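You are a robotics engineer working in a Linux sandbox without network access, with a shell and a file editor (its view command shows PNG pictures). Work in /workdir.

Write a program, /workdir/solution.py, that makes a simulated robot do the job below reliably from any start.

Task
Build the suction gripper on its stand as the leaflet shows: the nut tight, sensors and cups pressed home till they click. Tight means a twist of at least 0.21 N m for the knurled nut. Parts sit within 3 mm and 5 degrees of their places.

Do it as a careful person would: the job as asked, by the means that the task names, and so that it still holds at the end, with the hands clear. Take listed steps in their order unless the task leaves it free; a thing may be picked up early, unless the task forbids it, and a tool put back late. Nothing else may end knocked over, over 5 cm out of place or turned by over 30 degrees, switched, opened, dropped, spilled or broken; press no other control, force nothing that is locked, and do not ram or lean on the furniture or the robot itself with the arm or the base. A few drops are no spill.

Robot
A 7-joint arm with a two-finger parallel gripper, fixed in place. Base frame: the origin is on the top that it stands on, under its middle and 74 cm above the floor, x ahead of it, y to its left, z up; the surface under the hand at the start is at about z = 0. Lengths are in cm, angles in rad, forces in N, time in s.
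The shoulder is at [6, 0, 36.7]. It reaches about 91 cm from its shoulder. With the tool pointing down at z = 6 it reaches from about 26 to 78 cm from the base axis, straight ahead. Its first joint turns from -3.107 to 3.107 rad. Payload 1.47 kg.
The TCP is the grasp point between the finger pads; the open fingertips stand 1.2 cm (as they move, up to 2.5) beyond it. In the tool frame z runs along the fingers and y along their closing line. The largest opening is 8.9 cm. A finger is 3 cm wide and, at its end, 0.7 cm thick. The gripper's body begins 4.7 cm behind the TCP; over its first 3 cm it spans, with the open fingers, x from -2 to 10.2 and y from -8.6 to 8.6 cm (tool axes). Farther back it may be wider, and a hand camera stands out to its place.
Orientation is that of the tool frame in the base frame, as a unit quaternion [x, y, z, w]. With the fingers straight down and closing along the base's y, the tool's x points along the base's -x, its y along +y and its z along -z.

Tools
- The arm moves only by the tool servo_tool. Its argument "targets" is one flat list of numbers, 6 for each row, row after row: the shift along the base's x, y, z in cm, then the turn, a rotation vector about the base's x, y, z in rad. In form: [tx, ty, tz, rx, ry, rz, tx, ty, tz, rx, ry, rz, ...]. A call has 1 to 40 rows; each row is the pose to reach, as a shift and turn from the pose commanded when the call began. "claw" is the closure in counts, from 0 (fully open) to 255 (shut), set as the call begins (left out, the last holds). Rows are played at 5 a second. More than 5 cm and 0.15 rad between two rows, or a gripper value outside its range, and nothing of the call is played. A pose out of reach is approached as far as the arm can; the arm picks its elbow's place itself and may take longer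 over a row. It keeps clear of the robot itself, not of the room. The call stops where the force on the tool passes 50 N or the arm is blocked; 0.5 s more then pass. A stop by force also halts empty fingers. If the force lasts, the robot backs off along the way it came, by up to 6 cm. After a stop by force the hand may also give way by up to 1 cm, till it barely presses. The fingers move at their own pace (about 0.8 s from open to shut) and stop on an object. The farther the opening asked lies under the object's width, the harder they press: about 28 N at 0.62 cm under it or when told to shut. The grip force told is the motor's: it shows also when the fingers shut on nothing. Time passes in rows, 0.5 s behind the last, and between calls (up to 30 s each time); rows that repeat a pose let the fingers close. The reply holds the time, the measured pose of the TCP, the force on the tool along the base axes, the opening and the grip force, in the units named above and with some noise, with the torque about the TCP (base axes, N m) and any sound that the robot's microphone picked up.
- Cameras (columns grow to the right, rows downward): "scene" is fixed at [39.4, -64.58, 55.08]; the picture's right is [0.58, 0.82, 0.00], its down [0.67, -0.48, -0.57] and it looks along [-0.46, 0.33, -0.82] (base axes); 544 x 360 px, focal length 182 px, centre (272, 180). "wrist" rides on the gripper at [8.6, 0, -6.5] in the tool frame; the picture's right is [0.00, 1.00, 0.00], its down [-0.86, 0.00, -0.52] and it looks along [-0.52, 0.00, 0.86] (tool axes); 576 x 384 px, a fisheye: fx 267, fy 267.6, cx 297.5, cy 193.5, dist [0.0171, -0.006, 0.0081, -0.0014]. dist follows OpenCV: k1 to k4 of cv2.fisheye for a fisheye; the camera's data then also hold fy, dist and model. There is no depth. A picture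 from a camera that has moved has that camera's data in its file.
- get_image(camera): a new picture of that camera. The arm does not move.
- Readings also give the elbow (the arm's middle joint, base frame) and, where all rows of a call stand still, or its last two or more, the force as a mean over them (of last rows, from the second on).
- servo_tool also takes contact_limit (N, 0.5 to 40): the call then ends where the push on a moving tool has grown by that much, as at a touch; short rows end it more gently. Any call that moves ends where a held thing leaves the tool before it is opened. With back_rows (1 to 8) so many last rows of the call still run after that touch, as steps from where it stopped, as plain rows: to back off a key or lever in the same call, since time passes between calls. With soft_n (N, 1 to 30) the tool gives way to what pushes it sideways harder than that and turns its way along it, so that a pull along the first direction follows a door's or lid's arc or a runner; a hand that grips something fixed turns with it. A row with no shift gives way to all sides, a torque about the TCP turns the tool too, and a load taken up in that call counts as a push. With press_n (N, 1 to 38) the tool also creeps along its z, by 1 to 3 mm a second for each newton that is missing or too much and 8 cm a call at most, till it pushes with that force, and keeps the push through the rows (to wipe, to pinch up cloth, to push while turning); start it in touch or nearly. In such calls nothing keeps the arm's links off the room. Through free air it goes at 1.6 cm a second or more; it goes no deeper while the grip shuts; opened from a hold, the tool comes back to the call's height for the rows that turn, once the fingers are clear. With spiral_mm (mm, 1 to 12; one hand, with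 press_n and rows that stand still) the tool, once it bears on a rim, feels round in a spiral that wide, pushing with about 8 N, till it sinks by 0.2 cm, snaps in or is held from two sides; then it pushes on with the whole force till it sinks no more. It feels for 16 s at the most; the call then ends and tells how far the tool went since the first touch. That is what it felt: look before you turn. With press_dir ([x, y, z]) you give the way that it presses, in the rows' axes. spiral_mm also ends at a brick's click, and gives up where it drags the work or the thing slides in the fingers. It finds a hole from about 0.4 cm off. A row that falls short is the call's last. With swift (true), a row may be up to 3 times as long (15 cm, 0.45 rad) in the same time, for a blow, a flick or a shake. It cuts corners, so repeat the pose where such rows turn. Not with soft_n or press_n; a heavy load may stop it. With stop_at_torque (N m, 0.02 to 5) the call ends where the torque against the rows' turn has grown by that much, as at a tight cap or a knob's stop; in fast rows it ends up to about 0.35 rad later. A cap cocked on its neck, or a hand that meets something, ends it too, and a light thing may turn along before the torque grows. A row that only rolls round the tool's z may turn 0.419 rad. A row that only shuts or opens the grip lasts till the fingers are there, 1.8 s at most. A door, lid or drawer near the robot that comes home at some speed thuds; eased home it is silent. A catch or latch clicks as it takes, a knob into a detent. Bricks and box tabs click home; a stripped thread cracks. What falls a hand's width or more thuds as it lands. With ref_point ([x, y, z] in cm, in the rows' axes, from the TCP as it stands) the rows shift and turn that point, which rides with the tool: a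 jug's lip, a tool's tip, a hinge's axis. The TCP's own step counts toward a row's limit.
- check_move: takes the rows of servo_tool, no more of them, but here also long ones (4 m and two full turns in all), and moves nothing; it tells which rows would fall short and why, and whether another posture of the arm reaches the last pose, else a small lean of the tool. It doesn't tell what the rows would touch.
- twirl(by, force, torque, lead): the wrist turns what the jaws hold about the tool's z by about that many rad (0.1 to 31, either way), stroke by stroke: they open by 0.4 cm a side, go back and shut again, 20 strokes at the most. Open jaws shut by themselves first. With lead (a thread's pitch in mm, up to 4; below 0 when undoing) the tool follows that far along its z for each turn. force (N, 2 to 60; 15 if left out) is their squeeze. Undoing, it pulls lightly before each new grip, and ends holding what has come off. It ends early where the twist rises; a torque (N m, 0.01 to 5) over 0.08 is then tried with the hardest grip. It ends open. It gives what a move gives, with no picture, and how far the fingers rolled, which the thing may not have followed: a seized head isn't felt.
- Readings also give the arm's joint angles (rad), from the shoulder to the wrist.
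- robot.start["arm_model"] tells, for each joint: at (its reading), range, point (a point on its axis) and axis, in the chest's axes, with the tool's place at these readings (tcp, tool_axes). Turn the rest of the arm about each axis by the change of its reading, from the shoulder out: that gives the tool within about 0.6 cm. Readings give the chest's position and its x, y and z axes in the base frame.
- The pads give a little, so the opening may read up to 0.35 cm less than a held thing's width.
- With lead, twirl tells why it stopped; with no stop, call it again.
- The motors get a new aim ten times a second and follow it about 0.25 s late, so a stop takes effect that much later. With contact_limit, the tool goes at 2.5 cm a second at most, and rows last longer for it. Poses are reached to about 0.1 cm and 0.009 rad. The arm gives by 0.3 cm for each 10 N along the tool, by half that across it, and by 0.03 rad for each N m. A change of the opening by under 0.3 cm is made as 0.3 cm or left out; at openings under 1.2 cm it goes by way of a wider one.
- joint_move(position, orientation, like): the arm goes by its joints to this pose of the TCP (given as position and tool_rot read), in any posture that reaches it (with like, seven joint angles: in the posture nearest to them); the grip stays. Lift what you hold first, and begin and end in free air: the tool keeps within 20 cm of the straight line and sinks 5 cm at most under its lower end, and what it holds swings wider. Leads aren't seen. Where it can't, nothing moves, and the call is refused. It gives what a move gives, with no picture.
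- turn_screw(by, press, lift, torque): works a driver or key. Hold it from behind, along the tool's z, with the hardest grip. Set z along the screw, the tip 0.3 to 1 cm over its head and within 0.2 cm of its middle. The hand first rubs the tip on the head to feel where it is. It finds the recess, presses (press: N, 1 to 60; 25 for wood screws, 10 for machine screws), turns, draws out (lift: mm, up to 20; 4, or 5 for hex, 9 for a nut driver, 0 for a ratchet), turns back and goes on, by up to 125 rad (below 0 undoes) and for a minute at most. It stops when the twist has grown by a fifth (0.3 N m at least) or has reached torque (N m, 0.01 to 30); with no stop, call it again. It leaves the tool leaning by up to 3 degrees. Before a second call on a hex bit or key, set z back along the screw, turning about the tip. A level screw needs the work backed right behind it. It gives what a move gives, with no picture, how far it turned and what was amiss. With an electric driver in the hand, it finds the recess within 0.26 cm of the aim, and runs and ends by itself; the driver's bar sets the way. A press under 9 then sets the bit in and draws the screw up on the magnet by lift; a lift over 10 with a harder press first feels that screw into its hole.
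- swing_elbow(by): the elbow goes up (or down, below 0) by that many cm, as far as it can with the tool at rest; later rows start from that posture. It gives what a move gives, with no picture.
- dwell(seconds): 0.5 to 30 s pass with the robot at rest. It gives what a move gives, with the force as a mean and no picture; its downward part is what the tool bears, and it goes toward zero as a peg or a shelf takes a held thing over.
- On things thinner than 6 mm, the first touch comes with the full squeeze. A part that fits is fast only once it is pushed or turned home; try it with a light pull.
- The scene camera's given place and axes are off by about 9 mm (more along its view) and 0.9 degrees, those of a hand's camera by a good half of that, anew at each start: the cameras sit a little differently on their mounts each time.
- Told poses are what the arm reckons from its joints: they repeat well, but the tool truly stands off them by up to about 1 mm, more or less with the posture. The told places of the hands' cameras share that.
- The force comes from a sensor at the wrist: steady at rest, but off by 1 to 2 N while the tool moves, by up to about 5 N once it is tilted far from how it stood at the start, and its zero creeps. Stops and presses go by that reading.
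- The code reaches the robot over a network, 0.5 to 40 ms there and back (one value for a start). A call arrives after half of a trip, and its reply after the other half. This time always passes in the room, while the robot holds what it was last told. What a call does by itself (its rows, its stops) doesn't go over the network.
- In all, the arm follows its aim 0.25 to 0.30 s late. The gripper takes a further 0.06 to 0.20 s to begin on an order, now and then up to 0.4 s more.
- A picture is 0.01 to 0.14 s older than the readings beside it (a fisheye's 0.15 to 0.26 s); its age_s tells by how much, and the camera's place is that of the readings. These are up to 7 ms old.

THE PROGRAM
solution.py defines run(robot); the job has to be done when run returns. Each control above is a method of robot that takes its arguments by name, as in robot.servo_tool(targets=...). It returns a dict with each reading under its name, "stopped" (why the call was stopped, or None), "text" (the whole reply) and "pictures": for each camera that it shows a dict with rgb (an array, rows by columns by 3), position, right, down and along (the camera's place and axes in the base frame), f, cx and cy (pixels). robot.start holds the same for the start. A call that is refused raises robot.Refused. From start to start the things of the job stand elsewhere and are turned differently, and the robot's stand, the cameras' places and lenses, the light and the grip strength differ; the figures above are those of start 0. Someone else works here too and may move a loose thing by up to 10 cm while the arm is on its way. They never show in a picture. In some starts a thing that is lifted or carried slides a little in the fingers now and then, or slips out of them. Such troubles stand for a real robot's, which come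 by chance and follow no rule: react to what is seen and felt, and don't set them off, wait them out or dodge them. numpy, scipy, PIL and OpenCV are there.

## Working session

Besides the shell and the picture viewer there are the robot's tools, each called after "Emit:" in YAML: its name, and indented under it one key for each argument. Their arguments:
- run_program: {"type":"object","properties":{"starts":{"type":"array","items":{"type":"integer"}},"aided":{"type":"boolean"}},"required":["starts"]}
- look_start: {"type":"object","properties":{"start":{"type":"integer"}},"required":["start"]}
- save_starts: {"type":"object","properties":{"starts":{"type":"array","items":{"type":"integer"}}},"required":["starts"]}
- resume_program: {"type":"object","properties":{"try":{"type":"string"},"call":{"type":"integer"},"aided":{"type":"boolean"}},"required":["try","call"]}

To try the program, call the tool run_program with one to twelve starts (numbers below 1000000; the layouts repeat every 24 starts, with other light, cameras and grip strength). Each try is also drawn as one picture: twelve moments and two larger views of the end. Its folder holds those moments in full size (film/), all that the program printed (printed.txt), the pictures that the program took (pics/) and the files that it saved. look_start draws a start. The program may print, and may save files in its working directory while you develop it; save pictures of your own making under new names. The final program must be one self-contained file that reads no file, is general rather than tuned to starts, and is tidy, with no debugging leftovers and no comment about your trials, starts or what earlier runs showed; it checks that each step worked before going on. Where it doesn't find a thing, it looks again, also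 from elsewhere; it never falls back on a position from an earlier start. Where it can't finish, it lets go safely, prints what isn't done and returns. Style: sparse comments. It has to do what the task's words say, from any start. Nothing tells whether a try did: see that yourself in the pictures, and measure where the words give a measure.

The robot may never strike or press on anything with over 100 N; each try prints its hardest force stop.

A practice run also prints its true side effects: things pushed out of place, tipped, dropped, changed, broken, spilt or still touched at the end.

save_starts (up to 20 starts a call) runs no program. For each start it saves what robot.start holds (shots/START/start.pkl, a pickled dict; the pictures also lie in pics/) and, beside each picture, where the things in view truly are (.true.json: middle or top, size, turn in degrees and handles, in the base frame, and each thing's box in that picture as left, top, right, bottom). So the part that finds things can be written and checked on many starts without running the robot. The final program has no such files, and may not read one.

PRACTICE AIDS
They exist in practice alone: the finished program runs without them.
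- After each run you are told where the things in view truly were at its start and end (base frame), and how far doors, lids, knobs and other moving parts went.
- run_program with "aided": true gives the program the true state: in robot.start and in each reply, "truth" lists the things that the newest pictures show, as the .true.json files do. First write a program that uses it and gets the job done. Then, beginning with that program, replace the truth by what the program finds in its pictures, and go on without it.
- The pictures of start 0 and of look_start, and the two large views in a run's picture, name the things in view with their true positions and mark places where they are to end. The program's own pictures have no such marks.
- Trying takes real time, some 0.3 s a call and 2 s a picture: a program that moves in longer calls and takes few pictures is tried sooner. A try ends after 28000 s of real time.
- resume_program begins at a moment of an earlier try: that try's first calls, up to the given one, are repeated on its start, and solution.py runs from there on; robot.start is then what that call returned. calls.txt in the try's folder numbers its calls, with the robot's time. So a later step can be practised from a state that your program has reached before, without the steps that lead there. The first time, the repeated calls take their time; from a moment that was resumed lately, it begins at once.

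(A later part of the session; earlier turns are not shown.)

```bash
cd /workdir; sed -n 1,420p src/70_job.py
```

```text
# ---------------------------------------------------------------- the job

# The steps of the leaflet: the part, what it goes on, and its seat there.
STEPS = ([('carrier', 'stand', (0, 0, BLOCK_TOP))] + [('stem', 'carrier', (x, y, 0.07)) for x, y in CORNERS]
         + [('guide', 'carrier', (0, 0, 2.4)), ('nut', 'guide', (0, 0, 0.8))]
         + [('sensor', 'guide', (x, y, -0.17)) for x, y in GROMMETS]
         + [('cup', 'guide', (x, y, 3.2)) for x, y in CORNERS])
# How far above its seat a part can first touch, and how far above it it may rest once it is in its hole.
ENTRY = {'carrier': (4.55, 0.3), 'stem': (0.93, 0.35), 'guide': (4.0, 0.3), 'nut': (1.35, 1.0), 'sensor': (1.2, 0.6),
         'cup': (0.78, 0.4)}
# Where to look, in the stand's axes, from how far, and how the camera is turned.
SURVEY = [(0, 0, 24, 1.5), (-14, 9, 32, 1.0), (-36, 2, 32, 0), (-18, -10, 32, -0.7), (0, -2, 24, -1.5),
          (13, -16, 32, -0.7), (33, -14, 32, 0), (33, 9, 32, 0), (13, 8, 30, 0.7)]
NUT_TORQUE = 0.3
LEAST_NUT_TORQUE = 0.25
THREAD_MM = 1.25
MOST_PUSH = 30


class Builder:
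    def __init__(self, robot):
        self.robot, self.world = robot, World()
        self.arm = Arm(robot, self.world)
        self.planner = Planner(self.world, self.arm.chain)
        self.searches, self.imprint, self.released = 0, None, None

    @property
    def to_do(self):
        return [step for step in STEPS if step not in self.world.mounted]

    def seat(self, step):
        """The body that a step's part goes on, and the part's pose there; None while that body is not mounted."""
        base = next((b for b in (self.world.stand, *self.world.mounted.values()) if b.kind == step[1]), None)
        return base and (base, base.T @ pose(step[2]))

    def build(self):
        self.persist(self.find_place)
        self.persist(self.clear_stand)
        for _ in range(2 * len(STEPS)):
            if self.to_do:
                self.persist(lambda: self.mount(self.to_do[0]))

    def persist(self, action):
        """Repeats an action till it tells that it is through, and sorts things out after each mishap."""
        trouble, mishaps = None, 0
        for _ in range(30):
            try:
                if trouble:
                    self.recover(trouble.where)
                    trouble = None
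                through = action()
                self.arm.chain.barred.clear()
                if through:
                    return
            except Mishap as mishap:
                trouble, mishaps = mishap, mishaps + 1
                if mishaps > 11:
                    break
                print(f'{mishap}; trying again')
        raise trouble or Mishap('no part could be brought into reach')

    # ------------------------------------------------------------ looking

    def find_place(self):
        arm, world = self.arm, self.world
        views = [arm.look()]
        for turn in (0, 1.5, -1.5, 0.7):
            world.stand = stand = find_stand(views)
            if stand:
                views += arm.look_at(stand.T[:3, 3], 44, turn)
                stand = find_stand(views)
                if stand and merit(stand) > 0.35 and find_leaflet(stand.T, views).score > 0.4:
                    break
            views += arm.look_at(unvisited(views), 46, -turn)
        else:
            world.stand = None
            raise Mishap('the stand was not found')
        world.stand, world.holder, world.loose = stand, None, []
        world.find_bounds(views)
        views += self.survey()
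        arm.mount = calibrate([stand], views, world.things, arm.mount)
        world.find_bounds(views)
        world.find_frames(views)
        arm.mount = calibrate([b for b in world.things if b.kind in ('stand', *FRAMES)], views, world.things, arm.mount)
        world.find_small(views)
        debug_world(self, views)  # DEBUG
        if any(map(world.lacking, COUNTS)):
            self.search()
        return True

    def survey(self, turned=0.0):
        return [view for x, y, distance, turn in SURVEY
                for view in self.arm.look_at(apply(self.world.stand.T, (x, y, 0)), distance, wrap(turn + turned))]

    def look_round(self, point, distance, count=3):
        turns = np.linspace(-1.3, 1.3, count) + 0.3 * np.sin(self.searches)
        return [view for turn in turns for view in self.arm.look_at(point, distance, turn, (0, 0.7, 0.35))]

    def search(self, where=None):
        """Looks near a place, then all over the table and round the stand, till no part is lacking."""
        world, views = self.world, []
        self.searches += 1
        for stage in ('near', 'table', 'stand')[where is None:]:
            self.mind_frames()
            if stage == 'near':
                views += self.look_round(where * (1, 1, 0), 28)
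            elif stage == 'table':
                views += self.survey((0.6, -0.6, 1.2)[self.searches % 3])
                world.find_bounds(views)
            else:
                for k, at in enumerate(ring(8, 2, 5)):
                    views += self.arm.look_at(apply(world.stand.T, at), 22, wrap(1.26 * k + self.searches) / 2, (0.7, 0.35))
            world.update(views, [(step[0], self.seat(step)[1]) for step in self.to_do if self.seat(step)])
            if not any(map(world.lacking, COUNTS)):
                break
        self.mind_frames()
        debug_world(self, views)  # DEBUG

    def mind_frames(self):
        """Keeps the hand high while a frame may stand up somewhere unseen."""
        self.arm.cruise = HIGH_CRUISE if any(map(self.world.lacking, FRAMES)) else CRUISE

    def refind(self, part):
        """Fixes a part's place from close by, and checks that its neighbours have stayed."""
        world, views = self.world, [self.arm.look()]
        for other in world.loose + [world.holder] * bool(world.holder):
            if other is not part and np.linalg.norm(other.centre - part.centre) < 18 and world.has_left(other, views):
                raise Mishap(f'a {other.kind} has moved', other.centre)
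        if not world.confirms(part, views):
            say(f'   doubt@{self.robot.n} {part.score:.2f} {part.seen}')  # DEBUG
            views += self.look_round(part.centre, 22, 2)
            if not world.confirms(part, views, True):
                world.loose.remove(part)
                world.ghosts.append(part)
                raise Mishap(f'the {part.kind} is not where it was', part.centre)

    def learn_hold(self):
        """Notes how a small part looks in the fingers while it still rests where it was."""
        arm, part, view = self.arm, self.arm.held, self.arm.look()
        level = from_axes(0 * Z, np.cross(arm.tool[:3, 1], Z), Z)[:3, :3]
        was = part.T  # DEBUG
        fit(part, [view], self.world.things, (0.1, 0.1, 0.02, 0.002, 0.005, 0), (4, 3, 2, 2), level)
        say(f'   learn@{self.robot.n} {(inv(arm.tool) @ part.T - inv(arm.tool) @ was)[:3, 3].round(2)} {part.score:.2f} {part.seen}', truly(self.robot.truth, part))  # DEBUG
        arm.hold = inv(arm.tool) @ part.T
        if part.seen * part.score > 6:
            self.imprint = Match(view, part, self.world.things)
            self.imprint.search(3)

    def check_hold(self, view):
        """Finds how the part sits in the fingers, where it may have slid down, been pushed up or swung."""
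        arm, part = self.arm, self.arm.held
        axes, pads = arm.tool[:3, :3], apply(arm.tool, 1.8 * Z)
        spread = (0.2, 0.05, 0.2, 0.005, 0.06, 0.02) if part.kind in FRAMES else (0.06, 0.03, 0.08, 0.002, 0.015, 0)

        def fitted(drop, swing):
            T = shifted(nudged(part.T, np.r_[0 * Z, swing * Y], pads, axes), -drop * Z)
            return fit(Body(part.kind, T), [view], self.world.things, spread, (4, 3, 2, 2), axes, pads, self.imprint)

        best = firm = slid = fitted(0, 0)
        if merit(firm) < (0.5 if part.kind == 'cup' else 0.75):
            swings = (0, 0.07, -0.07, 0.14, -0.14) if self.imprint and part.kind in ('stem', 'sensor') else (0,)
            drops = np.arange(-0.5, 1.1 if part.kind in FRAMES else 1.8, 0.25)
            slid = max((fitted(drop, swing) for drop in drops for swing in swings), key=merit)
            if merit(slid) > max(merit(firm) + 0.15, 0.38 if self.imprint and firm.seen else 0.45):
                best = slid
        debug_hold(self, firm, slid, best)  # DEBUG
        part.T, arm.hold = best.T, inv(arm.tool) @ best.T

    # ------------------------------------------------------------ handling

    def approach(self, part, plan):
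        """Brings the fingers to a part by the grasp that plan gives; returns that grasp, or None where there is none."""
        arm = self.arm
        for _ in range(3):
            grasp = plan(part)
            if grasp is None:
                return None
            say(f' take {part.kind} {fmt(part.T)} by {fmt(grasp.tool)} open {grasp.opening:.1f} cost {grasp.cost:.2f} legs {len(grasp.way)}', grasp.place is not None and fmt(grasp.place))  # DEBUG
            arm.set_width(grasp.opening)
            arm.travel(grasp.way[-1])
            before = part.T
            self.refind(part)
            change = part.T @ inv(before)
            debug_part(self, part, 'seen')  # DEBUG
            if np.linalg.norm(apply(change, grasp.point) - grasp.point) < 0.4 and np.trace(change[:3, :3]) > 2.98:
                break
        else:
            raise Mishap(f'the {part.kind} does not lie still', part.centre)
        way = [change @ T for T in grasp.way]
        if arm.off(grasp.way[-1]) > 1:
            arm.travel(way[-1])
        for k in range(len(way) - 2, -1, -1):
            if arm.creep(way[k], 5) > 0.3:
                self.back_out(way[k + 1:])
                arm.chain.barred.append(way[0])
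                raise Mishap(f'the way to the {part.kind} is blocked', part.centre)
        arm.line(way[0], rest=1)
        return replace(grasp, way=way, point=apply(change, grasp.point))

    def take(self, part, plan):
        """Grips and lifts a part; returns the grasp, or None where plan has none."""
        arm, grasp = self.arm, self.approach(part, plan)
        if grasp is None:
            return None
        arm.set_width(0)
        if not 0.6 * grasp.width < arm.width < pinched(part, arm.tool, grasp.width) + 0.3:
            say('   width', arm.width)  # DEBUG
            arm.set_width(grasp.opening)
            self.back_out(grasp.way[1:])
            raise Mishap(f'the grip on the {part.kind} failed', part.centre)
        point = apply(inv(arm.tool), grasp.point)
        arm.held, arm.hold = part, pose(-point[1] * Y) @ inv(arm.tool) @ part.T
        part.T = arm.tool @ arm.hold
        self.world.loose.remove(part)
        say('   width', arm.width, 'point', point.round(2))  # DEBUG
        self.imprint = None
        if part.kind not in FRAMES:
            self.learn_hold()
        self.back_out(grasp.way[1:])
        return grasp

    def rake_out(self, part):
        """Pushes or drags a part that can't be gripped toward the open, if the fingers can get at it."""
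        arm, stroke = self.arm, self.approach(part, self.planner.stroke)
        if stroke is None:
            return
        by = (stroke.place - stroke.tool)[:3, 3]
        say('   stroke', by.round(2))  # DEBUG
        if by[2] < -0.1:
            arm.creep(shifted(arm.tool, -0.8 * Z), 2, 0.2)
            arm.shift(by * (1, 1, 0), step=0.15, press_n=3, press_dir=[0, 0, -1], soft_n=8)
        else:
            arm.creep(shifted(arm.tool, by), 9)
        self.back_out([shifted(T, (arm.tool - stroke.way[0])[:3, 3] * (1, 1, 0)) for T in stroke.way])
        arm.chain.barred.append(stroke.way[0])
        self.world.loose.remove(part)
        raise Mishap(f'the {part.kind} had to be raked out', part.centre)

    def back_out(self, way):
        for T in way:
            self.arm.line(T, step=1.5)

    def let_go(self):
        arm = self.arm
        part, arm.held = arm.held, None
        arm.set_width(min(max(arm.width, pinched(part, arm.tool, arm.width)) + 1.4, OPEN))

    def rise(self, least=0.0):
        arm = self.arm
        arm.shift(max(least, arm.cruise + 0.3 - arm.lowest(arm.tool)) * Z, step=1.5, rest=2)

    def put_down(self, place):
        """Sets the held part on the table, with the tool about at place."""
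        arm, world, part = self.arm, self.world, self.arm.held
        arm.travel(shifted(place, (CRUISE + 0.3) * Z))
        view, planned = arm.look(), lean_in_hand(arm.tool, part)
        at = apply(place @ arm.hold, part.shape.centre) * (1, 1, 0)
        self.check_hold(view)
        if not world.is_bare(at, view, part):
            raise Mishap('the place on the table is taken')
        pitch = np.arcsin(place[2, 0]) + np.clip(wrap(lean_in_hand(arm.tool, part) - planned), -0.15, 0.15)
        place = self.planner.set_down(part, arm.hold, arm.width, at, heading(place[:3, 0]), pitch)[0]
        arm.line(shifted(place, 2.2 * Z))
        if arm.creep(shifted(place, -0.4 * Z), 3, 0.2) > 0.7 and not arm.stopped:
            arm.chain.barred.append(place)
            raise Mishap('the arm cannot get down to the table')
        say(f'   put down short {arm.tool[2, 3] - place[2, 3]:.2f}')  # DEBUG
        self.let_go()
        part.T = settled(part)
        self.rise(apply(part.T, part.shape.skin)[:, 2].max() + 2 - arm.lowest(arm.tool))
        world.loose.append(part)
        self.refind(part)
        debug_part(self, part, 'put')  # DEBUG

    def move_aside(self, part):
        grasp = self.take(part, self.planner.aside)
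        if grasp:
            self.put_down(grasp.place)
        return bool(grasp)

    def put_back(self):
        """Sets whatever the hand holds down in the open."""
        arm, part = self.arm, self.arm.held
        lean = lean_in_hand(arm.tool, part)
        for pitch in (lean, lean - np.pi / 2, lean + np.pi / 2, 0):
            place = self.planner.place(part, Grasp(arm.tool, pinched(part, arm.tool, arm.width), None, 0), wrap(pitch), {})
            if place is not None and -0.95 < wrap(pitch) < 1.25:
                return self.put_down(place)
        raise Mishap(f'there is no room for the {part.kind}')

    def recover(self, where):
        self.rise(2)
        if self.arm.held:
            self.put_back()
        elif self.world.table is not None:
            self.arm.set_width(OPEN)
            self.search(where)

    def clear_stand(self):
        """Moves one of the parts away that the growing gripper would shut in; tells whether none is left."""
        world, frames, built = self.world, {'stand': self.world.stand.T}, []
        for kind, base, seat in STEPS:
            built.append(Body(kind, frames[base] @ pose(seat)))
            frames[kind] = built[-1].T
        for part in sorted((b for b in world.loose if b.kind != 'carrier'), key=lambda b: -b.centre[2]):
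            gap = min(b.gap(apply(part.T, part.shape.skin), 11) for b in built)
            world.planned = built
            shut_in = gap < 1 or (gap < 11 and not self.planner.direct(part))
            world.planned = []
            if shut_in and self.move_aside(part):
                return False
        return True

    # ------------------------------------------------------------ mounting

    def mount(self, step):
        """Mounts a step's part, or else brings one nearer to a grasp; tells whether it is mounted."""
        world, kind = self.world, step[0]
        base, seat = self.seat(step)
        parts = sorted((b for b in world.loose if b.kind == kind), key=lambda b: np.linalg.norm((b.T - seat)[:3, 3]))
        if not parts:
            raise Mishap(f'no {kind} was found')
        seated = np.linalg.norm((parts[0].T - seat)[:3, 3]) < 0.3 and tilt(parts[0]) < 0.1
        if seated and (self.released == step or kind in ('stem', 'guide', 'nut')):
            if kind == 'nut':
                self.arm.set_width(4.2)
                self.arm.travel(pitched(seat[:3, 3] + 9 * Z, azimuth(seat[:, 3])))
                self.tighten(parts[0], seat[2, 3])
                self.rise(5)
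            world.loose.remove(parts[0])
            world.mounted[step] = parts[0]
            return True
        if kind == 'guide':
            self.check_stems(base)
        for part in parts:
            if self.take(part, self.planner.direct):
                self.insert(part, base, pose(step[2]))
                self.released = step
                self.confirm(part)
                world.mounted[step] = part
                return True
        neighbours = [b for b in world.loose
                      if b.kind != kind and any(np.linalg.norm(b.centre - p.centre) < 12 for p in parts)]
        if not any(self.move_aside(b) for b in parts + neighbours):
            for part in parts:
                self.rake_out(part)
            self.arm.chain.barred.clear()
            world.ghosts += parts
            world.loose = [b for b in world.loose if b not in parts]
            raise Mishap(f'no {kind} can be gripped', parts[0].centre)
        return False

    def check_stems(self, carrier):
        """Makes sure that all stems still stand in their holes before the guide goes over them."""
        views = self.look_round(carrier.centre, 24, 2)
        if any(b.kind == 'stem' and self.world.has_left(b, views) for b in self.world.mounted.values()):
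            raise Mishap('a stem has left its hole', carrier.centre)

    def insert(self, part, base, seat):
        arm, world = self.arm, self.world
        entry, inside = ENTRY[part.kind]
        hover = entry + 2.0
        for _ in range(3):
            arm.travel(shifted(self.planner.over(part, arm.hold, base.T @ seat, hover), hover * Z))
            view = arm.look()
            self.check_hold(view)
            was = base.T  # DEBUG
            fit(base, [view], world.things + [part], (0.15, 0.15, 0.04, 0, 0, 0.012), (4, 3, 2, 2))
            say(f'   base moved {(base.T - was)[:3, 3].round(2)} {np.degrees(turn_between(was, base.T)[2]):.2f} score {base.score:.2f} {base.seen}')  # DEBUG
            goal, clicks = self.planner.over(part, arm.hold, base.T @ seat, hover), arm.clicks
            if arm.creep(shifted(goal, (entry + 0.7) * Z), 4, 0.3) < 0.3:
                arm.line(shifted(goal, (entry + 0.6) * Z), rest=2)
            if self.sink(goal, inside):
                break
            arm.shift((goal[2, 3] + hover - arm.tool[2, 3]) * Z, step=0.5)
        else:
            raise Mishap(f'the {part.kind} does not go in')
        self.let_go()
        if part.kind == 'nut':
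            self.tighten(part, apply(base.T, seat[:3, 3])[2])
        part.T = pose(apply(base.T, seat[:3, 3]), heading(base.T[:3, 0]) * Z)
        if part.kind in ('sensor', 'cup') and arm.clicks == clicks:
            self.press(part)
        self.rise(5)

    def sink(self, goal, inside):
        """Lowers the part into its hole, feeling for it where it lands on the rim."""
        arm = self.arm
        for k in range(4):
            arm.creep(shifted(arm.tool, (goal[2, 3] - 0.3 - arm.tool[2, 3]) * Z), 4, 0.25)
            short = arm.tool[2, 3] - goal[2, 3]
            say(f'   sink short {short:.2f} off {(arm.tool - goal)[:2, 3].round(2)}')  # DEBUG
            if short < inside or k == 3:
                break
            arm.shift(0 * Z, rest=2, press_n=8, spiral_mm=3.5, press_dir=[0, 0, -1])
            if arm.tool[2, 3] - goal[2, 3] > short - 0.25:
                break
        return arm.tool[2, 3] - goal[2, 3] < inside

    def press(self, part):
        """Pushes on the part's top with the shut fingers, harder step by step, till it clicks."""
        arm, clicks = self.arm, self.arm.clicks
        top = pitched(part.T[:3, 3] + (part.shape.hi[2] + tip_depth(0)) * Z, heading(arm.tool[:3, 0]))
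        arm.shift((top[2, 3] + 1.2 - arm.tool[2, 3]) * Z, step=1.5)
        arm.set_width(0)
        arm.line(shifted(top, Z), rest=2)
        zero = arm.force[2]
        if arm.creep(shifted(top, -0.8 * Z), 3, 0.25) < 0.3:
            raise Mishap(f'the {part.kind} is not in its seat', part.centre)
        say(f'   touch {(arm.tool - top)[:3, 3].round(2)} zero {zero}')  # DEBUG
        for _ in range(12):
            if arm.clicks > clicks or arm.force[2] - zero > MOST_PUSH:
                break
            arm.shift(-0.25 * Z, rest=1)
        say('   press', arm.clicks > clicks, arm.force, (arm.tool - top)[:3, 3].round(2))  # DEBUG
        if arm.clicks == clicks:
            raise Mishap(f'the {part.kind} does not click', part.centre)
```

```bash
cd /workdir; sed -n 420,480p src/70_job.py; cat src/50_arm.py src/x_debug.py
```

```text
    def tighten(self, nut, seat_level):
        """Turns the nut down till the twist has stopped the wrist twice; it squeezes harder once the nut is down."""
        arm, stops = self.arm, 0
        tips = 0.35 + tip_depth(2.7)
        arm.line(pitched(nut.T[:3, 3] + tips * Z, heading(arm.tool[:3, 0])), step=0.5, rest=1)
        for k in range(9):
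            if arm.tool[2, 3] < seat_level + tips - 0.15:
                arm.shift((seat_level + tips + 0.1 - arm.tool[2, 3]) * Z, rest=1)
            arm.note(self.robot.twirl(by=3 if stops else 20, lead=THREAD_MM, force=35 if stops or k > 2 else 15,
                                      torque=NUT_TORQUE if k < 4 else LEAST_NUT_TORQUE))
            stops += 'torque' in (arm.stopped or '')
            if stops == 2:
                say(f'   tight at {arm.tool[2, 3] - seat_level - tips:.2f}')  # DEBUG
                return
        raise Mishap('the nut does not get tight', nut.centre)

    def confirm(self, part):
        """Checks by eye, from up to three sides, that a part sits in its seat."""
        arm, seat, views = self.arm, part.T, []
        for turn in (None, 1.2, -1.2):
            views += [arm.look()] if turn is None else arm.look_at(part.centre, 19, turn, (0, 0.35))
            part.T = seat
            fit(part, views, self.world.things, (0.15, 0.15, 0.03, 0, 0, 0.01 * (part.kind in FRAMES)), (4, 3, 2, 2))
            say(f'   confirm {part.kind} {(part.T - seat)[:3, 3].round(2)} score {part.score:.2f} {part.seen}')  # DEBUG
            debug_part(self, part, 'mounted')  # DEBUG
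            if merit(part) > PLAIN[part.kind] and np.linalg.norm((part.T - seat)[:3, 3]) < 0.28:
                return
        raise Mishap(f'the {part.kind} is not in its seat', part.centre)

    def finish(self):
        """Leaves the hand empty and clear of everything."""
        arm = self.arm
        try:
            if arm.held:
                self.rise(2)
                self.put_back()
        except Mishap as mishap:
            print(mishap)
        if arm.held:
            depth, arm.held = arm.lowest(arm.tool), None
            arm.creep(shifted(arm.tool, -depth * Z))
            arm.set_width(arm.width + 3)
        arm.shift(max(24 - arm.lowest(arm.tool), 0) * Z)


def run(robot):
    robot = Spy(robot)  # DEBUG
    builder = Builder(robot)
    try:
        builder.build()
    except Mishap as mishap:
        print(f'Giving up: {mishap}.')
    builder.finish()
    left = ', '.join(kind for kind, _, _ in builder.to_do)
    print(f'Not mounted: {left}.' if left else 'The gripper is built.')
    debug_end(builder)  # DEBUG


# ---------------------------------------------------------------- the arm

SHOULDER = np.array([6, 0, 36.7])
CAMERA = np.array([8.6, 0, -6.5])
OPEN = 8.89
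CRUISE = 7.0
HIGH_CRUISE = 16.0


class Mishap(Exception):
    """A step did not go as planned; where is the place to look at first."""

    def __init__(self, text, where=None):
        super().__init__(text)
        self.where = where


def pitched(at, turn, pitch=0.0):
    """The tool pointing down with its camera toward the heading turn, then swung toward that side by pitch."""
    return pose(at, turn * Z) @ pose(turn=-pitch * Y) @ pose(turn=np.pi * X)


def azimuth(point):
    return heading(point[:3] - SHOULDER)


def drawn_in(tool):
    """A pose high up and near the base, on the same side of it."""
    turn = azimuth(tool[:, 3])
    return pitched(SHOULDER + (36 * np.cos(turn), 36 * np.sin(turn), -7), turn)


def apart(A, B):
    return np.linalg.norm((A - B)[:3, 3]) + 10 * np.linalg.norm(turn_between(A, B))


class Chain:
    """The arm's kinematics, with the elbow kept up."""

    def __init__(self, start):
        model, axes = start['arm_model'], np.array(start['chest axes'])
        chest = from_axes(start['chest position'], axes[0], axes[2])
        self.at, self.range = np.array(model['at']), np.array(model['range'])
        self.points, self.axes = apply(chest, model['point']), unit(np.array(model['axis']) @ chest[:3, :3].T)
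        self.home = chest @ from_axes(model['tcp'], model['tool_axes'][0], model['tool_axes'][2])
        self.barred = []

    def forward(self, q):
        T, points, axes = np.eye(4), [], []
        for point, axis, turn in zip(self.points, self.axes, q - self.at):
            points.append(apply(T, point))
            axes.append(T[:3, :3] @ axis)
            step = pose(turn=turn * axis)
            step[:3, 3] = point - step[:3, :3] @ point
            T = T @ step
        return T @ self.home, np.array(points), np.array(axes)

    def links(self, q):
        """Points along the forearm and the wrist."""
        tool, points, _ = self.forward(q)
        return np.vstack([np.linspace(points[3], points[4], 5), apply(tool, -24 * Z)])

    def inverse(self, goal, seed=None):
        """Joint angles for a pose, or None where it is out of easy reach or like one that the hand could not get to."""
        wrist = apply(goal, -24.7 * Z)
        if not 14 < np.linalg.norm(wrist - SHOULDER) < 72 or any(apart(goal, T) < 3 for T in self.barred):
            return None
        if seed is None:
            a = azimuth(wrist)
            found = [self.inverse(goal, [a, 0.3, 0, 1.9, 0, bend, wrap(a - heading(goal[:3, 0]))]) for bend in (0.9, -0.5)]
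            return min((q for q in found if q is not None), key=lambda q: abs(q[4]), default=None)
        q, free = np.array(seed, float), [0, 1, 3, 4, 5, 6]
        for _ in range(25):
            tool, points, axes = self.forward(q)
            error = np.r_[goal[:3, 3] - tool[:3, 3], 30 * cv2.Rodrigues(goal[:3, :3] @ tool[:3, :3].T)[0].ravel()]
            if np.linalg.norm(error) < 0.1:
                q[6] = wrap(q[6])
                inside = (q > self.range[:, 0]).all() and (q < self.range[:, 1]).all()
                easy = abs(q[6]) < 2.6 and abs(q[4]) < 2.0 and np.linalg.norm(points[4] - SHOULDER) < 63.8
                return q if inside and easy else None
            J = np.vstack([np.cross(axes, tool[:3, 3] - points).T, 30 * axes.T])[:, free]
            step = np.linalg.solve(J.T @ J + 2 * np.eye(6), J.T @ error)
            q[free] += step * min(1, 0.5 / abs(step).max())
        return None


class Arm:
    """Moves the hand and keeps track of what it holds."""

    def __init__(self, robot, world):
        self.robot, self.world, self.chain = robot, world, Chain(robot.start)
        self.mount, self.gains = np.eye(4), white_balance(robot.start['pictures']['wrist'])
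        self.held = self.hold = None
        self.clicks, self.cruise = 0, CRUISE
        self.note(robot.start)

    def note(self, reply):
        self.tool = pose(reply['position'], Rotation.from_quat(reply['tool_rot']).as_rotvec())
        self.width, self.q = reply['width'], np.array(reply['joint angles'])
        self.force, self.stopped = np.array(reply['ft_force']), reply['stopped']
        self.clicks += any(line.startswith('heard') and ('snap' in line or 'click' in line)
                           for line in reply['text'].splitlines())
        debug_reply(self, reply)  # DEBUG
        if self.held:
            self.held.T = self.tool @ self.hold
            if self.width < 0.4 or 'left the tool' in (self.stopped or ''):
                part, self.held = self.held, None
                raise Mishap(f'the {part.kind} slipped out', part.centre)

    def look(self):
        return View(self.robot.get_image(camera='wrist')['pictures']['wrist'], self.tool, self.width, self.mount,
                    self.gains)

    def shift(self, by, turn=(0, 0, 0), step=3.0, rest=0, **options):
        count = int(np.ceil(max(np.linalg.norm(by) / step, np.linalg.norm(turn) / 0.12, 1)))
        count = min(count, 40 - rest)
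        rows = np.outer(np.minimum(np.arange(1, count + rest + 1) / count, 1), np.r_[by, turn])
        self.note(self.robot.servo_tool(targets=rows.ravel().tolist(), **options))

    def line(self, goal, **options):
        self.shift(goal[:3, 3] - self.tool[:3, 3], turn_between(self.tool, goal), **options)

    def off(self, goal):
        return apart(self.tool, goal)

    def set_width(self, width):
        self.shift(0 * Z, claw=int(np.clip(round((OPEN - width) / OPEN * 255), 0, 255)))

    def gap(self, tool, q=None, width=None):
        load = self.held and Body(self.held.kind, tool @ self.hold)
        links = () if q is None else self.chain.links(q)
        return self.world.clearance(tool, width or self.width, links, load, [self.held])

    def lowest(self, tool):
        points = hand_shape(round(self.width, 1)).skin
        if self.held:
            points = np.vstack([points, apply(self.hold, self.held.shape.skin)])
        return apply(tool, points)[:, 2].min()

    def raised(self, tool, q, level):
        """The pose lifted till its lowest point is at a level, and moved toward easy reach where need be."""
        rise = level - self.lowest(tool)
        if rise < 0.2:
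            return tool, q
        out = (tool[:3, 3] - SHOULDER) * (1, 1, 0)
        for slide in (0, 3, 6, 10):
            T = shifted(tool, rise * Z + unit(out) * slide * np.sign(45 - np.linalg.norm(out)))
            for found in (self.chain.inverse(T, seed) for seed in (q, None)):
                if found is not None:
                    return T, found
        return tool, q

    def route(self, goal, q):
        """The lowest clear way up, across by the joints, and down: its two corners and their joint angles, or None."""
        routes = []
        for level in (0, 9, 12, 16, 20, 25, 30)[4 * (self.cruise > CRUISE):]:
            (a, qa), (b, qb) = self.raised(self.tool, self.q, level), self.raised(goal, q, level)
            count = int(abs(qb - qa) @ (30, 30, 20, 20, 10, 10, 5)) + 2
            gaps = [self.gap(shifted(T, f * (U - T)[:3, 3])) + 1 for T, U in ((self.tool, a), (goal, b))
                    for f in (0.25, 0.5, 0.75) if T is not U]
            for between in np.linspace(qa, qb, count)[1:-1]:
                T = self.chain.forward(between)[0]
                gaps.append(min(self.gap(T, between), self.lowest(T) - self.cruise + 2.5))
                if gaps[-1] < 0.3:
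                    break
            routes.append((min(gaps, default=2.5), a, b, qa, qb))
            if routes[-1][0] > 1.5:
                break
        gap, *corners = max(routes, key=lambda r: r[0])
        return corners if gap >= 0.3 else None

    def travel(self, goal, detour=True):
        q = self.chain.inverse(goal)
        if q is None:
            raise Mishap('a place is out of reach')
        route = self.route(goal, q)
        if detour and not route:
            say('   detour', self.q.round(2), fmt(self.tool), fmt(goal))  # DEBUG
            for T in (self.tool, goal):
                self.travel(drawn_in(T), False)
            route = self.route(goal, q)
        if not route:
            self.chain.barred.append(goal)
            raise Mishap('there is no clear way')
        a, b, qa, qb = route
        if self.off(a) > 0.3:
            self.line(a)
        self.swing(qa, qb)
        if self.off(b) < 2 or self.change_posture(goal, q):
            self.line(goal, rest=2)
        say('   posture', (self.q - q).round(2), q.round(2)) if abs(self.q - q).max() > 0.9 else 0  # DEBUG
        if self.off(goal) > 0.6:
            self.chain.barred.append(goal)
            raise Mishap('the arm did not get there')

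    def swing(self, start, q):
        """Leads the tool along the path that an even turning of the joints would give it."""
        def path(count):
            return [self.chain.forward(between)[0] for between in np.linspace(start, q, count + 1)]

        poses = path(20)
        pace = max(max(np.linalg.norm((A - B)[:3, 3]) / 3.8, np.linalg.norm(turn_between(A, B)) / 0.125)
                   for A, B in zip(poses, poses[1:]))
        poses = path(int(20 * pace) + 1)[1:]
        for leg in (poses[k:k + 22] for k in range(0, len(poses), 22)):
            rows = [np.r_[(T - self.tool)[:3, 3], turn_between(self.tool, T)] for T in leg]
            self.note(self.robot.servo_tool(targets=np.ravel(rows).tolist()))
            if 'force' in (self.stopped or ''):
                raise Mishap('the hand has met something', self.tool[:3, 3])
            if self.off(leg[-1]) > 1.2:
                return
        elbow, wanted = (self.chain.forward(angles)[1][3] for angles in (self.q, q))
        if np.linalg.norm(elbow - wanted) > 5:
            was, t = self.tool, self.robot.t  # DEBUG
            self.note(self.robot.swing_elbow(by=10))
            say('   elbow', (elbow - wanted).round(1), (self.chain.forward(self.q)[1][3] - wanted).round(1), round(self.off(was), 2), round(self.robot.t - t, 1))  # DEBUG

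    def change_posture(self, goal, q):
        """Lets the arm find its own way to a place high above the goal; tells whether it did."""
        say('   change posture', self.q.round(2), q.round(2), fmt(self.tool), fmt(goal))  # DEBUG
        self.line(self.raised(self.tool, self.q, 28)[0])
        goal, q = self.raised(goal, q, 28)
        try:
            if min(self.lowest(self.tool), self.lowest(goal)) > 22:
                self.note(self.robot.joint_move(position=goal[:3, 3].tolist(), like=q.tolist(),
                                                orientation=Rotation.from_matrix(goal[:3, :3]).as_quat().tolist()))
        except self.robot.Refused:
            return False
        return self.off(goal) < 2

    def creep(self, goal, limit=4.0, step=0.5):
        """Goes straight to a pose till it is held up twice at one place; tells how far short of it the hand ends."""
        short = np.inf
        for _ in range(5):
            self.line(goal, step=step, contact_limit=limit)
            before, short = short, np.linalg.norm(goal[:3, 3] - self.tool[:3, 3])
            if not self.stopped or self.off(goal) < 0.35 or short > before - 0.12:
                break
        return short

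    def look_at(self, point, distance, turn=0.0, pitches=(0.35, 0.0, 0.7)):
        """A list of one picture of a point, from that far and turned about as asked; empty where it can't."""
        ray = np.array([-np.sin(0.35), 0, np.cos(0.35)])
        for back, aside, pitch in itertools.product((0, 5), (0, 0.7, -0.7, 1.4, -1.4, 2.2, -2.2), pitches):
            T = pitched(point, azimuth(point) + turn + aside, pitch) @ pose(-CAMERA - (distance + back) * ray)
            q = self.chain.inverse(T)
            if q is not None and q[3] < 3 and self.gap(T, q) > 2 and self.lowest(T) > self.cruise:
                try:
                    self.travel(T)
                    return [self.look()]
                except Mishap:
                    say('   look_at', sys.exc_info()[1])  # DEBUG
                    continue
        return []


import pickle, time, sys
np.set_printoptions(suppress=True, linewidth=200)
LOG = open('log.txt', 'w') if __name__ != '__main__' and 'NOLOG' not in globals() else None
_print = print
NOTES = []
def say(*a):
    _print(*a, file=LOG, flush=True)
def print(*a):
    say('##', *a)
    NOTES.append(' '.join(map(str, a))) if LOG else 0
NAMES = {'carrier frame':'carrier','guide frame':'guide','cup stem':'stem','suction cup':'cup','board sensor':'sensor','knurled nut':'nut','parts holder':'holder','leaflet':'leaflet'}
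def fmt(T): return f"{T[:3,3].round(2)} yaw {np.degrees(heading(T[:3,0])):.1f} tilt {np.degrees(angle(T[:3,2],Z)):.0f}"
class Spy:
    def __init__(s, robot):
        s.r, s.truth, s.seen, s.n, s.pics, s.t0, s.arm = robot, [], [], 0, 0, time.time(), None
    def __getattr__(s, k):
        f = getattr(s.r, k)
        if k in ('start', 'Refused'): return f
        def call(**kw):
            o = f(**kw); s.n += 1
            if k == 'get_image':
                s.truth = o.get('truth', []); s.seen += s.truth; s.pics += 1
                pickle.dump((o['pictures']['wrist'], s.arm.tool, s.arm.width, s.arm.mount, s.arm.gains, s.truth, state(s.arm)), open(f'v{s.n}.pkl', 'wb'))
            return o
        return call
def state(arm):
    w = arm.world; f = lambda b: b and (b.kind, b.T)
    return dict(stand=f(w.stand), holder=f(w.holder), leaflet=f(w.leaflet), loose=[f(b) for b in w.loose], mounted={k: f(b) for k, b in w.mounted.items()}, held=f(arm.held))
def debug_reply(arm, o):
    arm.robot.arm, arm.robot.t = arm, o['t']
    skip = ('t:','position','tool_rot','ft_force','torque','width','grasp_force','joint angles','elbow','chest position','chest axes','truth','mean force','joints allow','stops so far','arm_model')
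    extra = [l.replace("the force on the tool changed by as much as was asked; the commanded pose now lies on the row's line, as far along as the tool got", 'touch') for l in o['text'].split('\n') if not l.startswith(skip)]
    if extra and o['t'] > 0: say(f'     |{arm.robot.n}', o['t'], o['position'], 'F', o['ft_force'], 'w', o['width'], extra)
def truly(truth, part):
    c = [(np.linalg.norm(part.centre - t['centre']), k) for k, t in enumerate(truth) if NAMES.get(t['name']) == part.kind]
    if not c: return ''
    t = truth[min(c)[1]]
    return f"err {(part.centre - t['centre']).round(1)} T{t['tilt']}" + (f" Y{t['yaw']}" if part.kind in FRAMES else '')
def debug_part(b, part, tag):
    say(f'   {tag}@{b.robot.n} {fmt(part.T)} score {part.score:.2f} {part.seen}', truly(b.robot.truth, part))
def debug_hold(b, firm, slid, best):
    H = inv(b.arm.tool); f = lambda p: f'{((H @ p.T) - b.arm.hold)[:3, 3].round(2)} {np.degrees(turn_between(b.arm.hold, H @ p.T)).round(1)} {p.score:.2f} {p.seen}'
    say(f'   hold@{b.robot.n} w {b.arm.width} firm', f(firm), 'slid', f(slid), truly(b.robot.truth, firm), 'SLID' if best is not firm else '')
def debug_world(b, views):
    w = b.world
    say(f'world@{b.robot.n} stand', fmt(w.stand.T), 'mount', b.arm.mount[:3, 3].round(2), 'extent', np.round(w.extent), f'leaflet {w.leaflet.score:.2f}', 'lacking', [k for k in COUNTS if w.lacking(k)])
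    for p in w.loose + [w.holder] * bool(w.holder): say('   ', p.kind, fmt(p.T), f'{p.score:.2f} {p.seen}', truly(b.robot.seen[::-1], p))
    pickle.dump(([(v.data, v.tool) for v in views], b.robot.seen, b.robot.start), open(f'survey{b.searches}.pkl', 'wb')); b.robot.seen = []
def debug_end(b):
    _print(' | '.join(NOTES)[-600:], f'[{b.robot.n} calls, {b.robot.pics} pictures, {time.time() - b.robot.t0:.0f} s, cpu {time.process_time():.0f}]')
```

View /workdir/runs/031_start38/film.png

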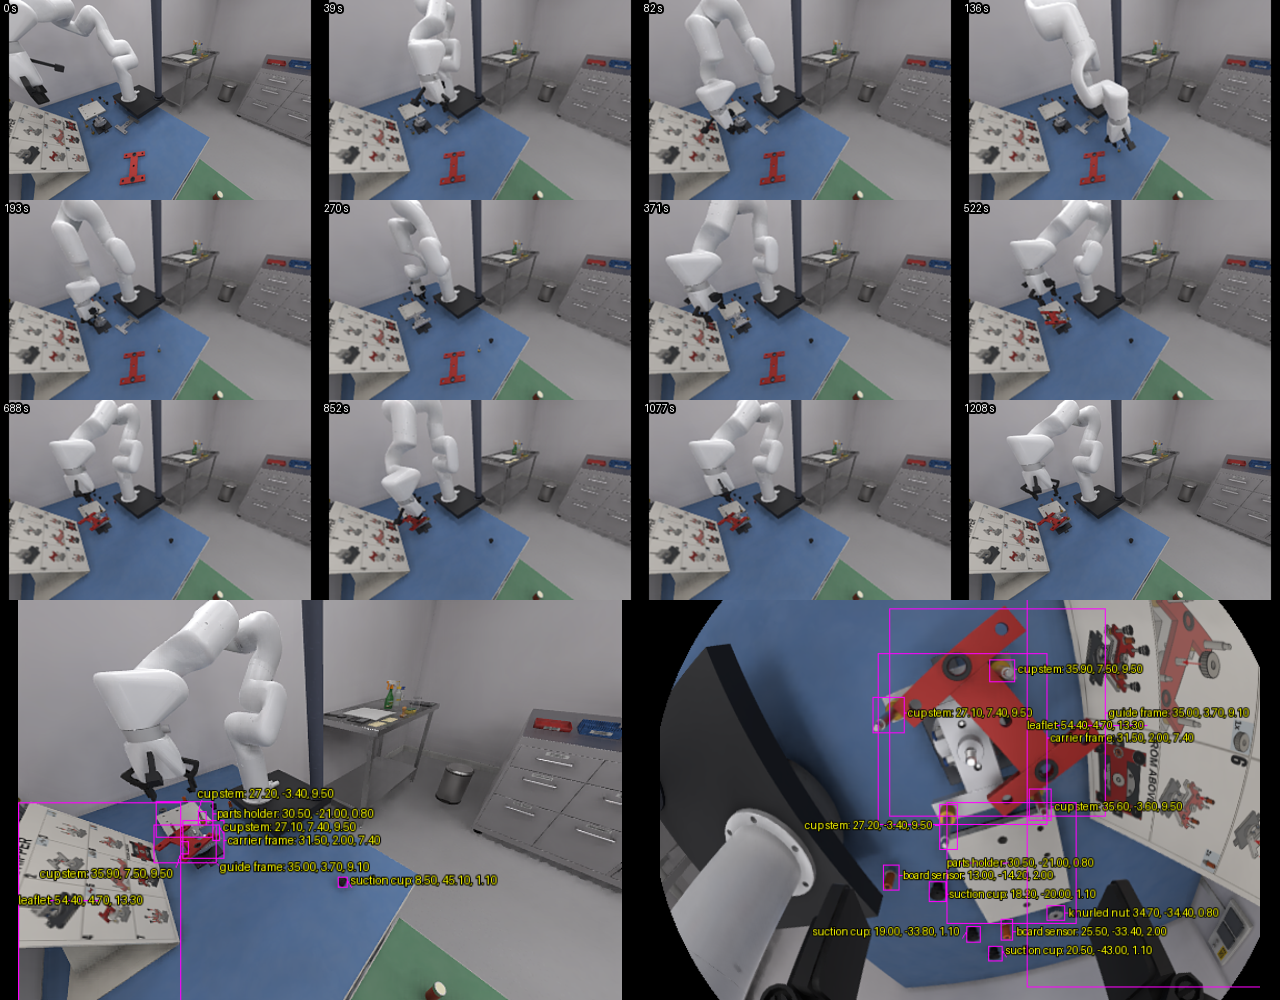

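```bash
cd /workdir; grep -n "force" runs/031_start38/log.txt | cut -c1-220 | head; ls runs/031_start38/pics | tr '\n' ' ' | cut -c1-1500; cat tmp/c21.py tmp/stub.py tmp/resume.sh tmp/drop.py tmp/lg.sh tmp/ed.py
```

```text
91:     |159 254.4 [31.51, 2.09, 8.46] F [0.6, -3.3, -0.5] w 3.81 ['the tool went since the first touch: [0.06, 0.0, -0.25]', 'stopped in row 3: the force on the tool passed its limit at 54 N (the readings are from after
000_scene.json 000_scene.png 000_wrist.json 000_wrist.png 001_wrist.json 001_wrist.png 007_wrist.json 007_wrist.png 012_wrist.json 012_wrist.png 016_wrist.json 016_wrist.png 020_wrist.json 020_wrist.png 023_wrist.json 023_wrist.png 028_wrist.json 028_wrist.png 033_wrist.json 033_wrist.png 038_wrist.json 038_wrist.png 043_wrist.json 043_wrist.png 048_wrist.json 048_wrist.png 051_wrist.json 051_wrist.png 056_wrist.json 056_wrist.png 061_wrist.json 061_wrist.png 066_wrist.json 066_wrist.png 073_wrist.json 073_wrist.png 080_wrist.json 080_wrist.png 086_wrist.json 086_wrist.png 091_wrist.json 091_wrist.png 097_wrist.json 097_wrist.png 104_wrist.json 104_wrist.png 109_wrist.json 109_wrist.png 114_wrist.json 114_wrist.png 118_wrist.json 118_wrist.png 125_wrist.json 125_wrist.png 132_wrist.json 132_wrist.png 139_wrist.json 139_wrist.png 143_wrist.json 143_wrist.png 148_wrist.json 148_wrist.png 155_wrist.json 155_wrist.png 161_wrist.json 161_wrist.png 166_wrist.json 166_wrist.png 181_wrist.json 181_wrist.png 194_wrist.json 194_wrist.png 199_wrist.json 199_wrist.png 204_wrist.json 204_wrist.png 209_wrist.json 209_wrist.png 217_wrist.json 217_wrist.png 221_wrist.json 221_wrist.png 225_wrist.json 225_wrist.png 231_wrist.json 231_wrist.png 240_wrist.json 240_wrist.png 244_wrist.json 244_wrist.png 248_wrist.json 248_wrist.png 253_wrist.json 253_wrist.png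 260_wrist.json 260_wrist.png 267_wrist.json 267_wrist.png 271_wrist.json 271_wrist.png 280_wrist.json 280_wrist.png 283_wrist.json 283_wr
from crops import *
def world_at(run,n):
    p=pickle.load(open(f'/workdir/runs/{run}/v{n}.pkl','rb'));st=p[6]
    views,th=load(f'/workdir/runs/{run}/survey0.pkl')
    for v in views: v.T=v.told@p[3]
    w=World();B=lambda x:x and Body(*x)
    w.stand=B(st['stand']);w.find_bounds(views);w.holder=B(st['holder']);w.leaflet=B(st['leaflet'])
    w.loose=[B(x) for x in st['loose']];w.mounted={k:B(x) for k,x in st['mounted'].items()}
    return w,Planner(w,Chain(pickle.load(open(f'/workdir/runs/{run}/survey0.pkl','rb'))[2]))
if __name__=='__main__':
    w,pl=world_at('019_start21',84)
    cup=[b for b in w.loose if b.kind=='cup' and abs(b.centre[1]-30.8)<1][0]
    print(apply(inv(w.stand.T),cup.centre))
    for f in (pl.direct,pl.aside):
        t=time.time();g=f(cup);print(g and (g.cost,fmt(g.tool),g.opening),time.time()-t)
    for g in pl.grasps(cup,True):
        print(fmt(inv(w.stand.T)@g.tool),round(g.cost,2),[round(w.clearance(g.tool,o,skip=[cup]),2) for o in (4.08,3.38)]) if abs(g.tool[:3,3]-g.point)[:2].max()<.01 else 0
from c21 import *
def stub(w,ch,tool,width,held=None,hold=None,q=None):
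    a=Arm.__new__(Arm);a.world,a.chain,a.tool,a.width,a.held,a.hold,a.cruise=w,ch,tool,width,held,hold,CRUISE
    a.q=ch.inverse(tool) if q is None else q
    if held: held.T=tool@hold
    return a
def who(a,T,q=None):
    w=a.world;out=[]
    allb=w.things+w.walls
    load=a.held and Body(a.held.kind,T@a.hold)
    for b in allb:
        g=w.clearance(T,a.width,() if q is None else a.chain.links(q),load,[x for x in allb if x is not b])
        if g<1.5: out.append((b.kind,round(g,2)))
    return out
#!/bin/bash
# resume.sh run n [python statements to run instead of build; b = builder]
cd /workdir; ./build.sh dev
cat >> solution.py <<F

def run(robot):
    D = '/workdir/runs/$1/'
    p, sv = pickle.load(open(D + 'v$2.pkl', 'rb')), pickle.load(open(D + 'survey0.pkl', 'rb'))
    o = robot.dwell(seconds=0.5)
    robot = Spy(robot)
    robot.start = {**sv[2], **{k: v for k, v in o.items() if k != 'pictures'}}
    b = Builder(robot)
    w, st, B = b.world, p[6], lambda x: x and Body(*x)
    b.arm.mount, b.arm.gains = p[3], p[4]
    w.stand = B(st['stand']); w.find_bounds([View(d, t, 8.9, p[3], p[4]) for d, t in sv[0]])
    w.holder, w.leaflet = B(st['holder']), B(st['leaflet'])
    w.loose, w.mounted = [B(x) for x in st['loose']], {k: B(x) for k, x in st['mounted'].items()}
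    if st['held']:
        b.arm.held = B(st['held']); b.arm.hold = inv(p[1]) @ b.arm.held.T
    def go(n=30):
        for _ in range(n):
            if b.to_do: b.persist(lambda: b.mount(b.to_do[0]))
    try:
$(echo "${3:-go()}" | sed 's/^/        /')
    except Mishap as m:
        print('Giving up', m)
    b.finish(); print([s[0] for s in b.to_do]); debug_end(b)
F

_travel = Arm.travel
DROPS = {'rng': None}
def _insert(self, part, base, seat, inner=Builder.insert):
    if DROPS['rng'] is None:
        DROPS['rng'] = np.random.default_rng(int(abs(self.arm.mount[:3, 3] @ (1e4, 1e3, 1e5))))
        DROPS['kinds'] = set(DROPS['rng'].choice(KINDS, NDROP, replace=False))
    rng, arm = DROPS['rng'], self.arm
    if part.kind in DROPS['kinds'] and (part.kind != 'stem' or self.world.lacking('stem') + len([b for b in self.world.loose if b.kind == 'stem']) < 2):
        DROPS['kinds'].remove(part.kind)
        hover = ENTRY[part.kind][0] + 2 + rng.uniform(1, 3)
        goal = shifted(self.planner.over(part, arm.hold, base.T @ seat, hover), hover * Z)
        at = apply(self.world.stand.T, (rng.uniform(-8, 8), rng.uniform(-8, 6), 0))
        goal[:2, 3] = at[:2]
        while arm.gap(goal) < 1.5: goal = shifted(goal, Z)
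        arm.travel(goal)
        held, arm.held = arm.held, None
        arm.set_width(arm.width + 1)
        say('     | drop', arm.tool[:3, 3].round(1), apply(inv(self.world.stand.T), at).round(1))
        raise Mishap(f'the {part.kind} slipped out (test)', held.centre)
    return inner(self, part, base, seat)
Builder.insert = _insert
#!/bin/bash
# lg.sh run [from-pattern] [lines]
f=/workdir/runs/$1/log.txt
grep -v "^    [a-z]" $f | sed "s/'stopped in row [0-9]*: touch'/T/; s/  */ /g" | cut -c1-${W:-190} | if [ -n "$2" ]; then grep -m1 -B${B:-8} -A${3:-30} -- "$2"; else cat; fi
def sub(p,a,b):
    p='/workdir/src/'+p; s=open(p).read(); assert s.count(a)==1,(p,a,s.count(a)); open(p,'w').write(s.replace(a,b))
def between(p,a,b,new):
    p='/workdir/src/'+p; s=open(p).read(); assert s.count(a)==1,(p,a,s.count(a)); i=s.index(a); j=s.index(b,i) if b else len(s); open(p,'w').write(s[:i]+new+s[j:])
```

```bash
cd /workdir; sed -n 78,100p runs/031_start38/log.txt | cut -c1-520; grep -l "passed its limit" runs/*/log.txt; grep -h "passed its limit" runs/0[12]*/log.txt runs/03*/log.txt | cut -c1-200
```

```text
 take carrier [18.89 14.36 -0.02] yaw 8.5 tilt 0 by [18.89 14.36  2.53] yaw 8.5 tilt 180 open 5.1 cost 1.60 legs 4 False
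   seen@138 [18.84 14.36 -0.03] yaw 8.5 tilt 0 score 0.72 155 err [ 0.   0.1 -0. ] T0 Y8.0
   width 3.6 point [-0.02 -0.01  1.85]
     |149 238.2 [31.53, 2.1, 22.43] F [0.3, -0.2, -2.7] w 3.6 ['out of reach, approached as far as the arm can: row 1']
   elbow [ 0.9 -7.9 -1.1] [ 0.6 -5.3 -0.5] 0.16 1.0
   hold@151 w 3.6 firm [-0.09  0.08 -0.05] [-0.1 -0.   0. ] 0.80 103 slid [-0.09  0.08 -0.05] [-0.1 -0.   0. ] 0.80 103 err [ 0.1 -0.1  0. ] T0 Y90.0 
   base moved [-0.03 -0.05  0.  ] -0.02 score 0.90 55
     |154 244.0 [31.44, 2.13, 13.29] F [0.3, -0.2, -2.8] w 3.6 ['stopped in row 5: touch']
     |155 247.0 [31.49, 2.08, 10.77] F [0.2, -0.2, -2.7] w 3.6 ['stopped in row 12: touch']
     |156 248.5 [31.45, 2.11, 10.04] F [0.3, -0.8, -2.8] w 3.6 ['stopped in row 5: touch']
     |157 250.2 [31.5, 2.1, 9.2] F [0.2, -0.6, -2.8] w 3.6 ['stopped in row 6: touch']
     |158 251.2 [31.42, 2.1, 9.17] F [0.8, -0.6, -3.2] w 3.6 ['stopped in row 3: touch']
   sink short 0.44 off [-0.06 -0.02]
     |159 254.4 [31.51, 2.09, 8.46] F [0.6, -3.3, -0.5] w 3.81 ['the tool went since the first touch: [0.06, 0.0, -0.25]', 'stopped in row 3: the force on the tool passed its limit at 54 N (the readings are from after the stop); the commanded pose is now the measured one']
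     |160 255.0 [31.51, 2.09, 8.47] F [4.0, -1.4, -8.2] w 3.75 ['stopped in row 1: touch']
   sink short -0.26 off [ 0.03 -0.03]
   confirm carrier [ 0.01  0.   -0.04] score 0.83 134
   mounted@163 [31.56  2.01  6.19] yaw -90.1 tilt 0 score 0.83 134 err [ 0.1  0.  -0. ] T0 Y90.0
 take stem [ 18.68 -24.96   0.03] yaw 0.0 tilt 0 by [ 18.68 -24.96   5.81] yaw -63.1 tilt 180 open 2.3 cost 0.00 legs 2 False
   seen@168 [ 18.66 -24.92   0.03] yaw 0.0 tilt 0 score 0.68 86 err [ 0.2  0.1 -0. ] T0
   width 0.81 point [-0.06  0.01  1.4 ]
   learn@172 [ 0.04 -0.13  0.01] 0.61 33 err [ 0.2  0.1 -0. ] T0
   hold@177 w 0.81 firm [ 0.02  0.01 -0.01] [0.  0.2 0. ] 0.89 33 slid [ 0.02  0.01 -0.01] [0.  0.2 0. ] 0.89 33 err [0.1 0.  0. ] T0 
runs/017_start1/log.txt
runs/018_start4/log.txt
runs/019_start21/log.txt
runs/022_start6/log.txt
runs/023_start29/log.txt
runs/031_start38/log.txt
     |332 679.5 [43.32, 21.53, 13.01] F [0.4, -0.7, 2.0] w 1.36 ['stopped in row 2: the force on the tool passed its limit at 50 N (the readings are from after the stop); the commanded pose is now the
     |360 548.8 [40.14, 29.65, 12.47] F [0.0, -0.4, 0.4] w 8.88 ['stopped: the force on the tool passed its limit at 50 N (the readings are from after the stop); the commanded pose is now the measured
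     |710 1529.4 [39.8, 15.52, 12.62] F [1.2, -1.5, 1.7] w 8.89 ['stopped: the force on the tool passed its limit at 50 N (the readings are from after the stop); the commanded pose is now the measured
     |460 836.5 [32.63, 26.61, 12.36] F [-0.2, 0.2, 0.3] w 1.36 ['stopped in row 2: the force on the tool passed its limit at 50 N (the readings are from after the stop); the commanded pose is now the
     |288 658.0 [43.37, 26.62, 13.29] F [0.0, -2.0, 16.4] w 0.0 ['stopped in row 4: the force on the tool passed its limit at 57 N (the readings are from after the stop); the commanded pose is now the
     |309 685.8 [42.87, 26.38, 12.78] F [-1.4, 0.3, 2.0] w 2.69 ['stopped in row 3: the force on the tool passed its limit at 50 N (the readings are from after the stop); the commanded pose is now the
     |310 686.8 [42.77, 26.34, 13.34] F [0.4, 1.2, 2.3] w 0.0 ['stopped in row 3: the force on the tool passed its limit at 50 N (the readings are from after the stop); the commanded pose is now the m
     |330 713.7 [42.88, 26.39, 12.62] F [-3.2, 0.0, 5.2] w 2.69 ['stopped in row 3: the force on the tool passed its limit at 50 N (the readings are from after the stop); the commanded pose is now the
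     |331 714.8 [42.68, 26.22, 13.34] F [0.7, 0.5, 0.9] w 0.0 ['stopped in row 3: the force on the tool passed its limit at 50 N (the readings are from after the stop); the commanded pose is now the m
     |392 796.5 [42.94, 26.35, 13.48] F [1.7, 2.1, 0.6] w 0.0 ['stopped in row 4: the force on the tool passed its limit at 50 N (the readings are from after the stop); the commanded pose is now the m
     |432 851.4 [43.36, 26.52, 14.19] F [2.2, 2.7, 6.2] w 0.0 ['stopped in row 3: the force on the tool passed its limit at 61 N (the readings are from after the stop); the commanded pose is now the m
     |433 851.9 [43.26, 26.52, 13.35] F [-0.4, 0.0, 1.5] w 0.0 ['stopped in row 1: the force on the tool passed its limit at 50 N (the readings are from after the stop); the commanded pose is now the 
     |453 879.0 [43.02, 26.47, 12.16] F [-0.8, 1.3, 1.0] w 2.69 ['stopped in row 3: the force on the tool passed its limit at 68 N (the readings are from after the stop); the commanded pose is now the
     |454 880.0 [42.92, 26.38, 12.45] F [-4.6, -1.7, 7.7] w 2.69 ['stopped in row 3: the force on the tool passed its limit at 50 N (the readings are from after the stop); the commanded pose is now th
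     |159 254.4 [31.51, 2.09, 8.46] F [0.6, -3.3, -0.5] w 3.81 ['the tool went since the first touch: [0.06, 0.0, -0.25]', 'stopped in row 3: the force on the tool passed its limit at 54 N (the readin
```

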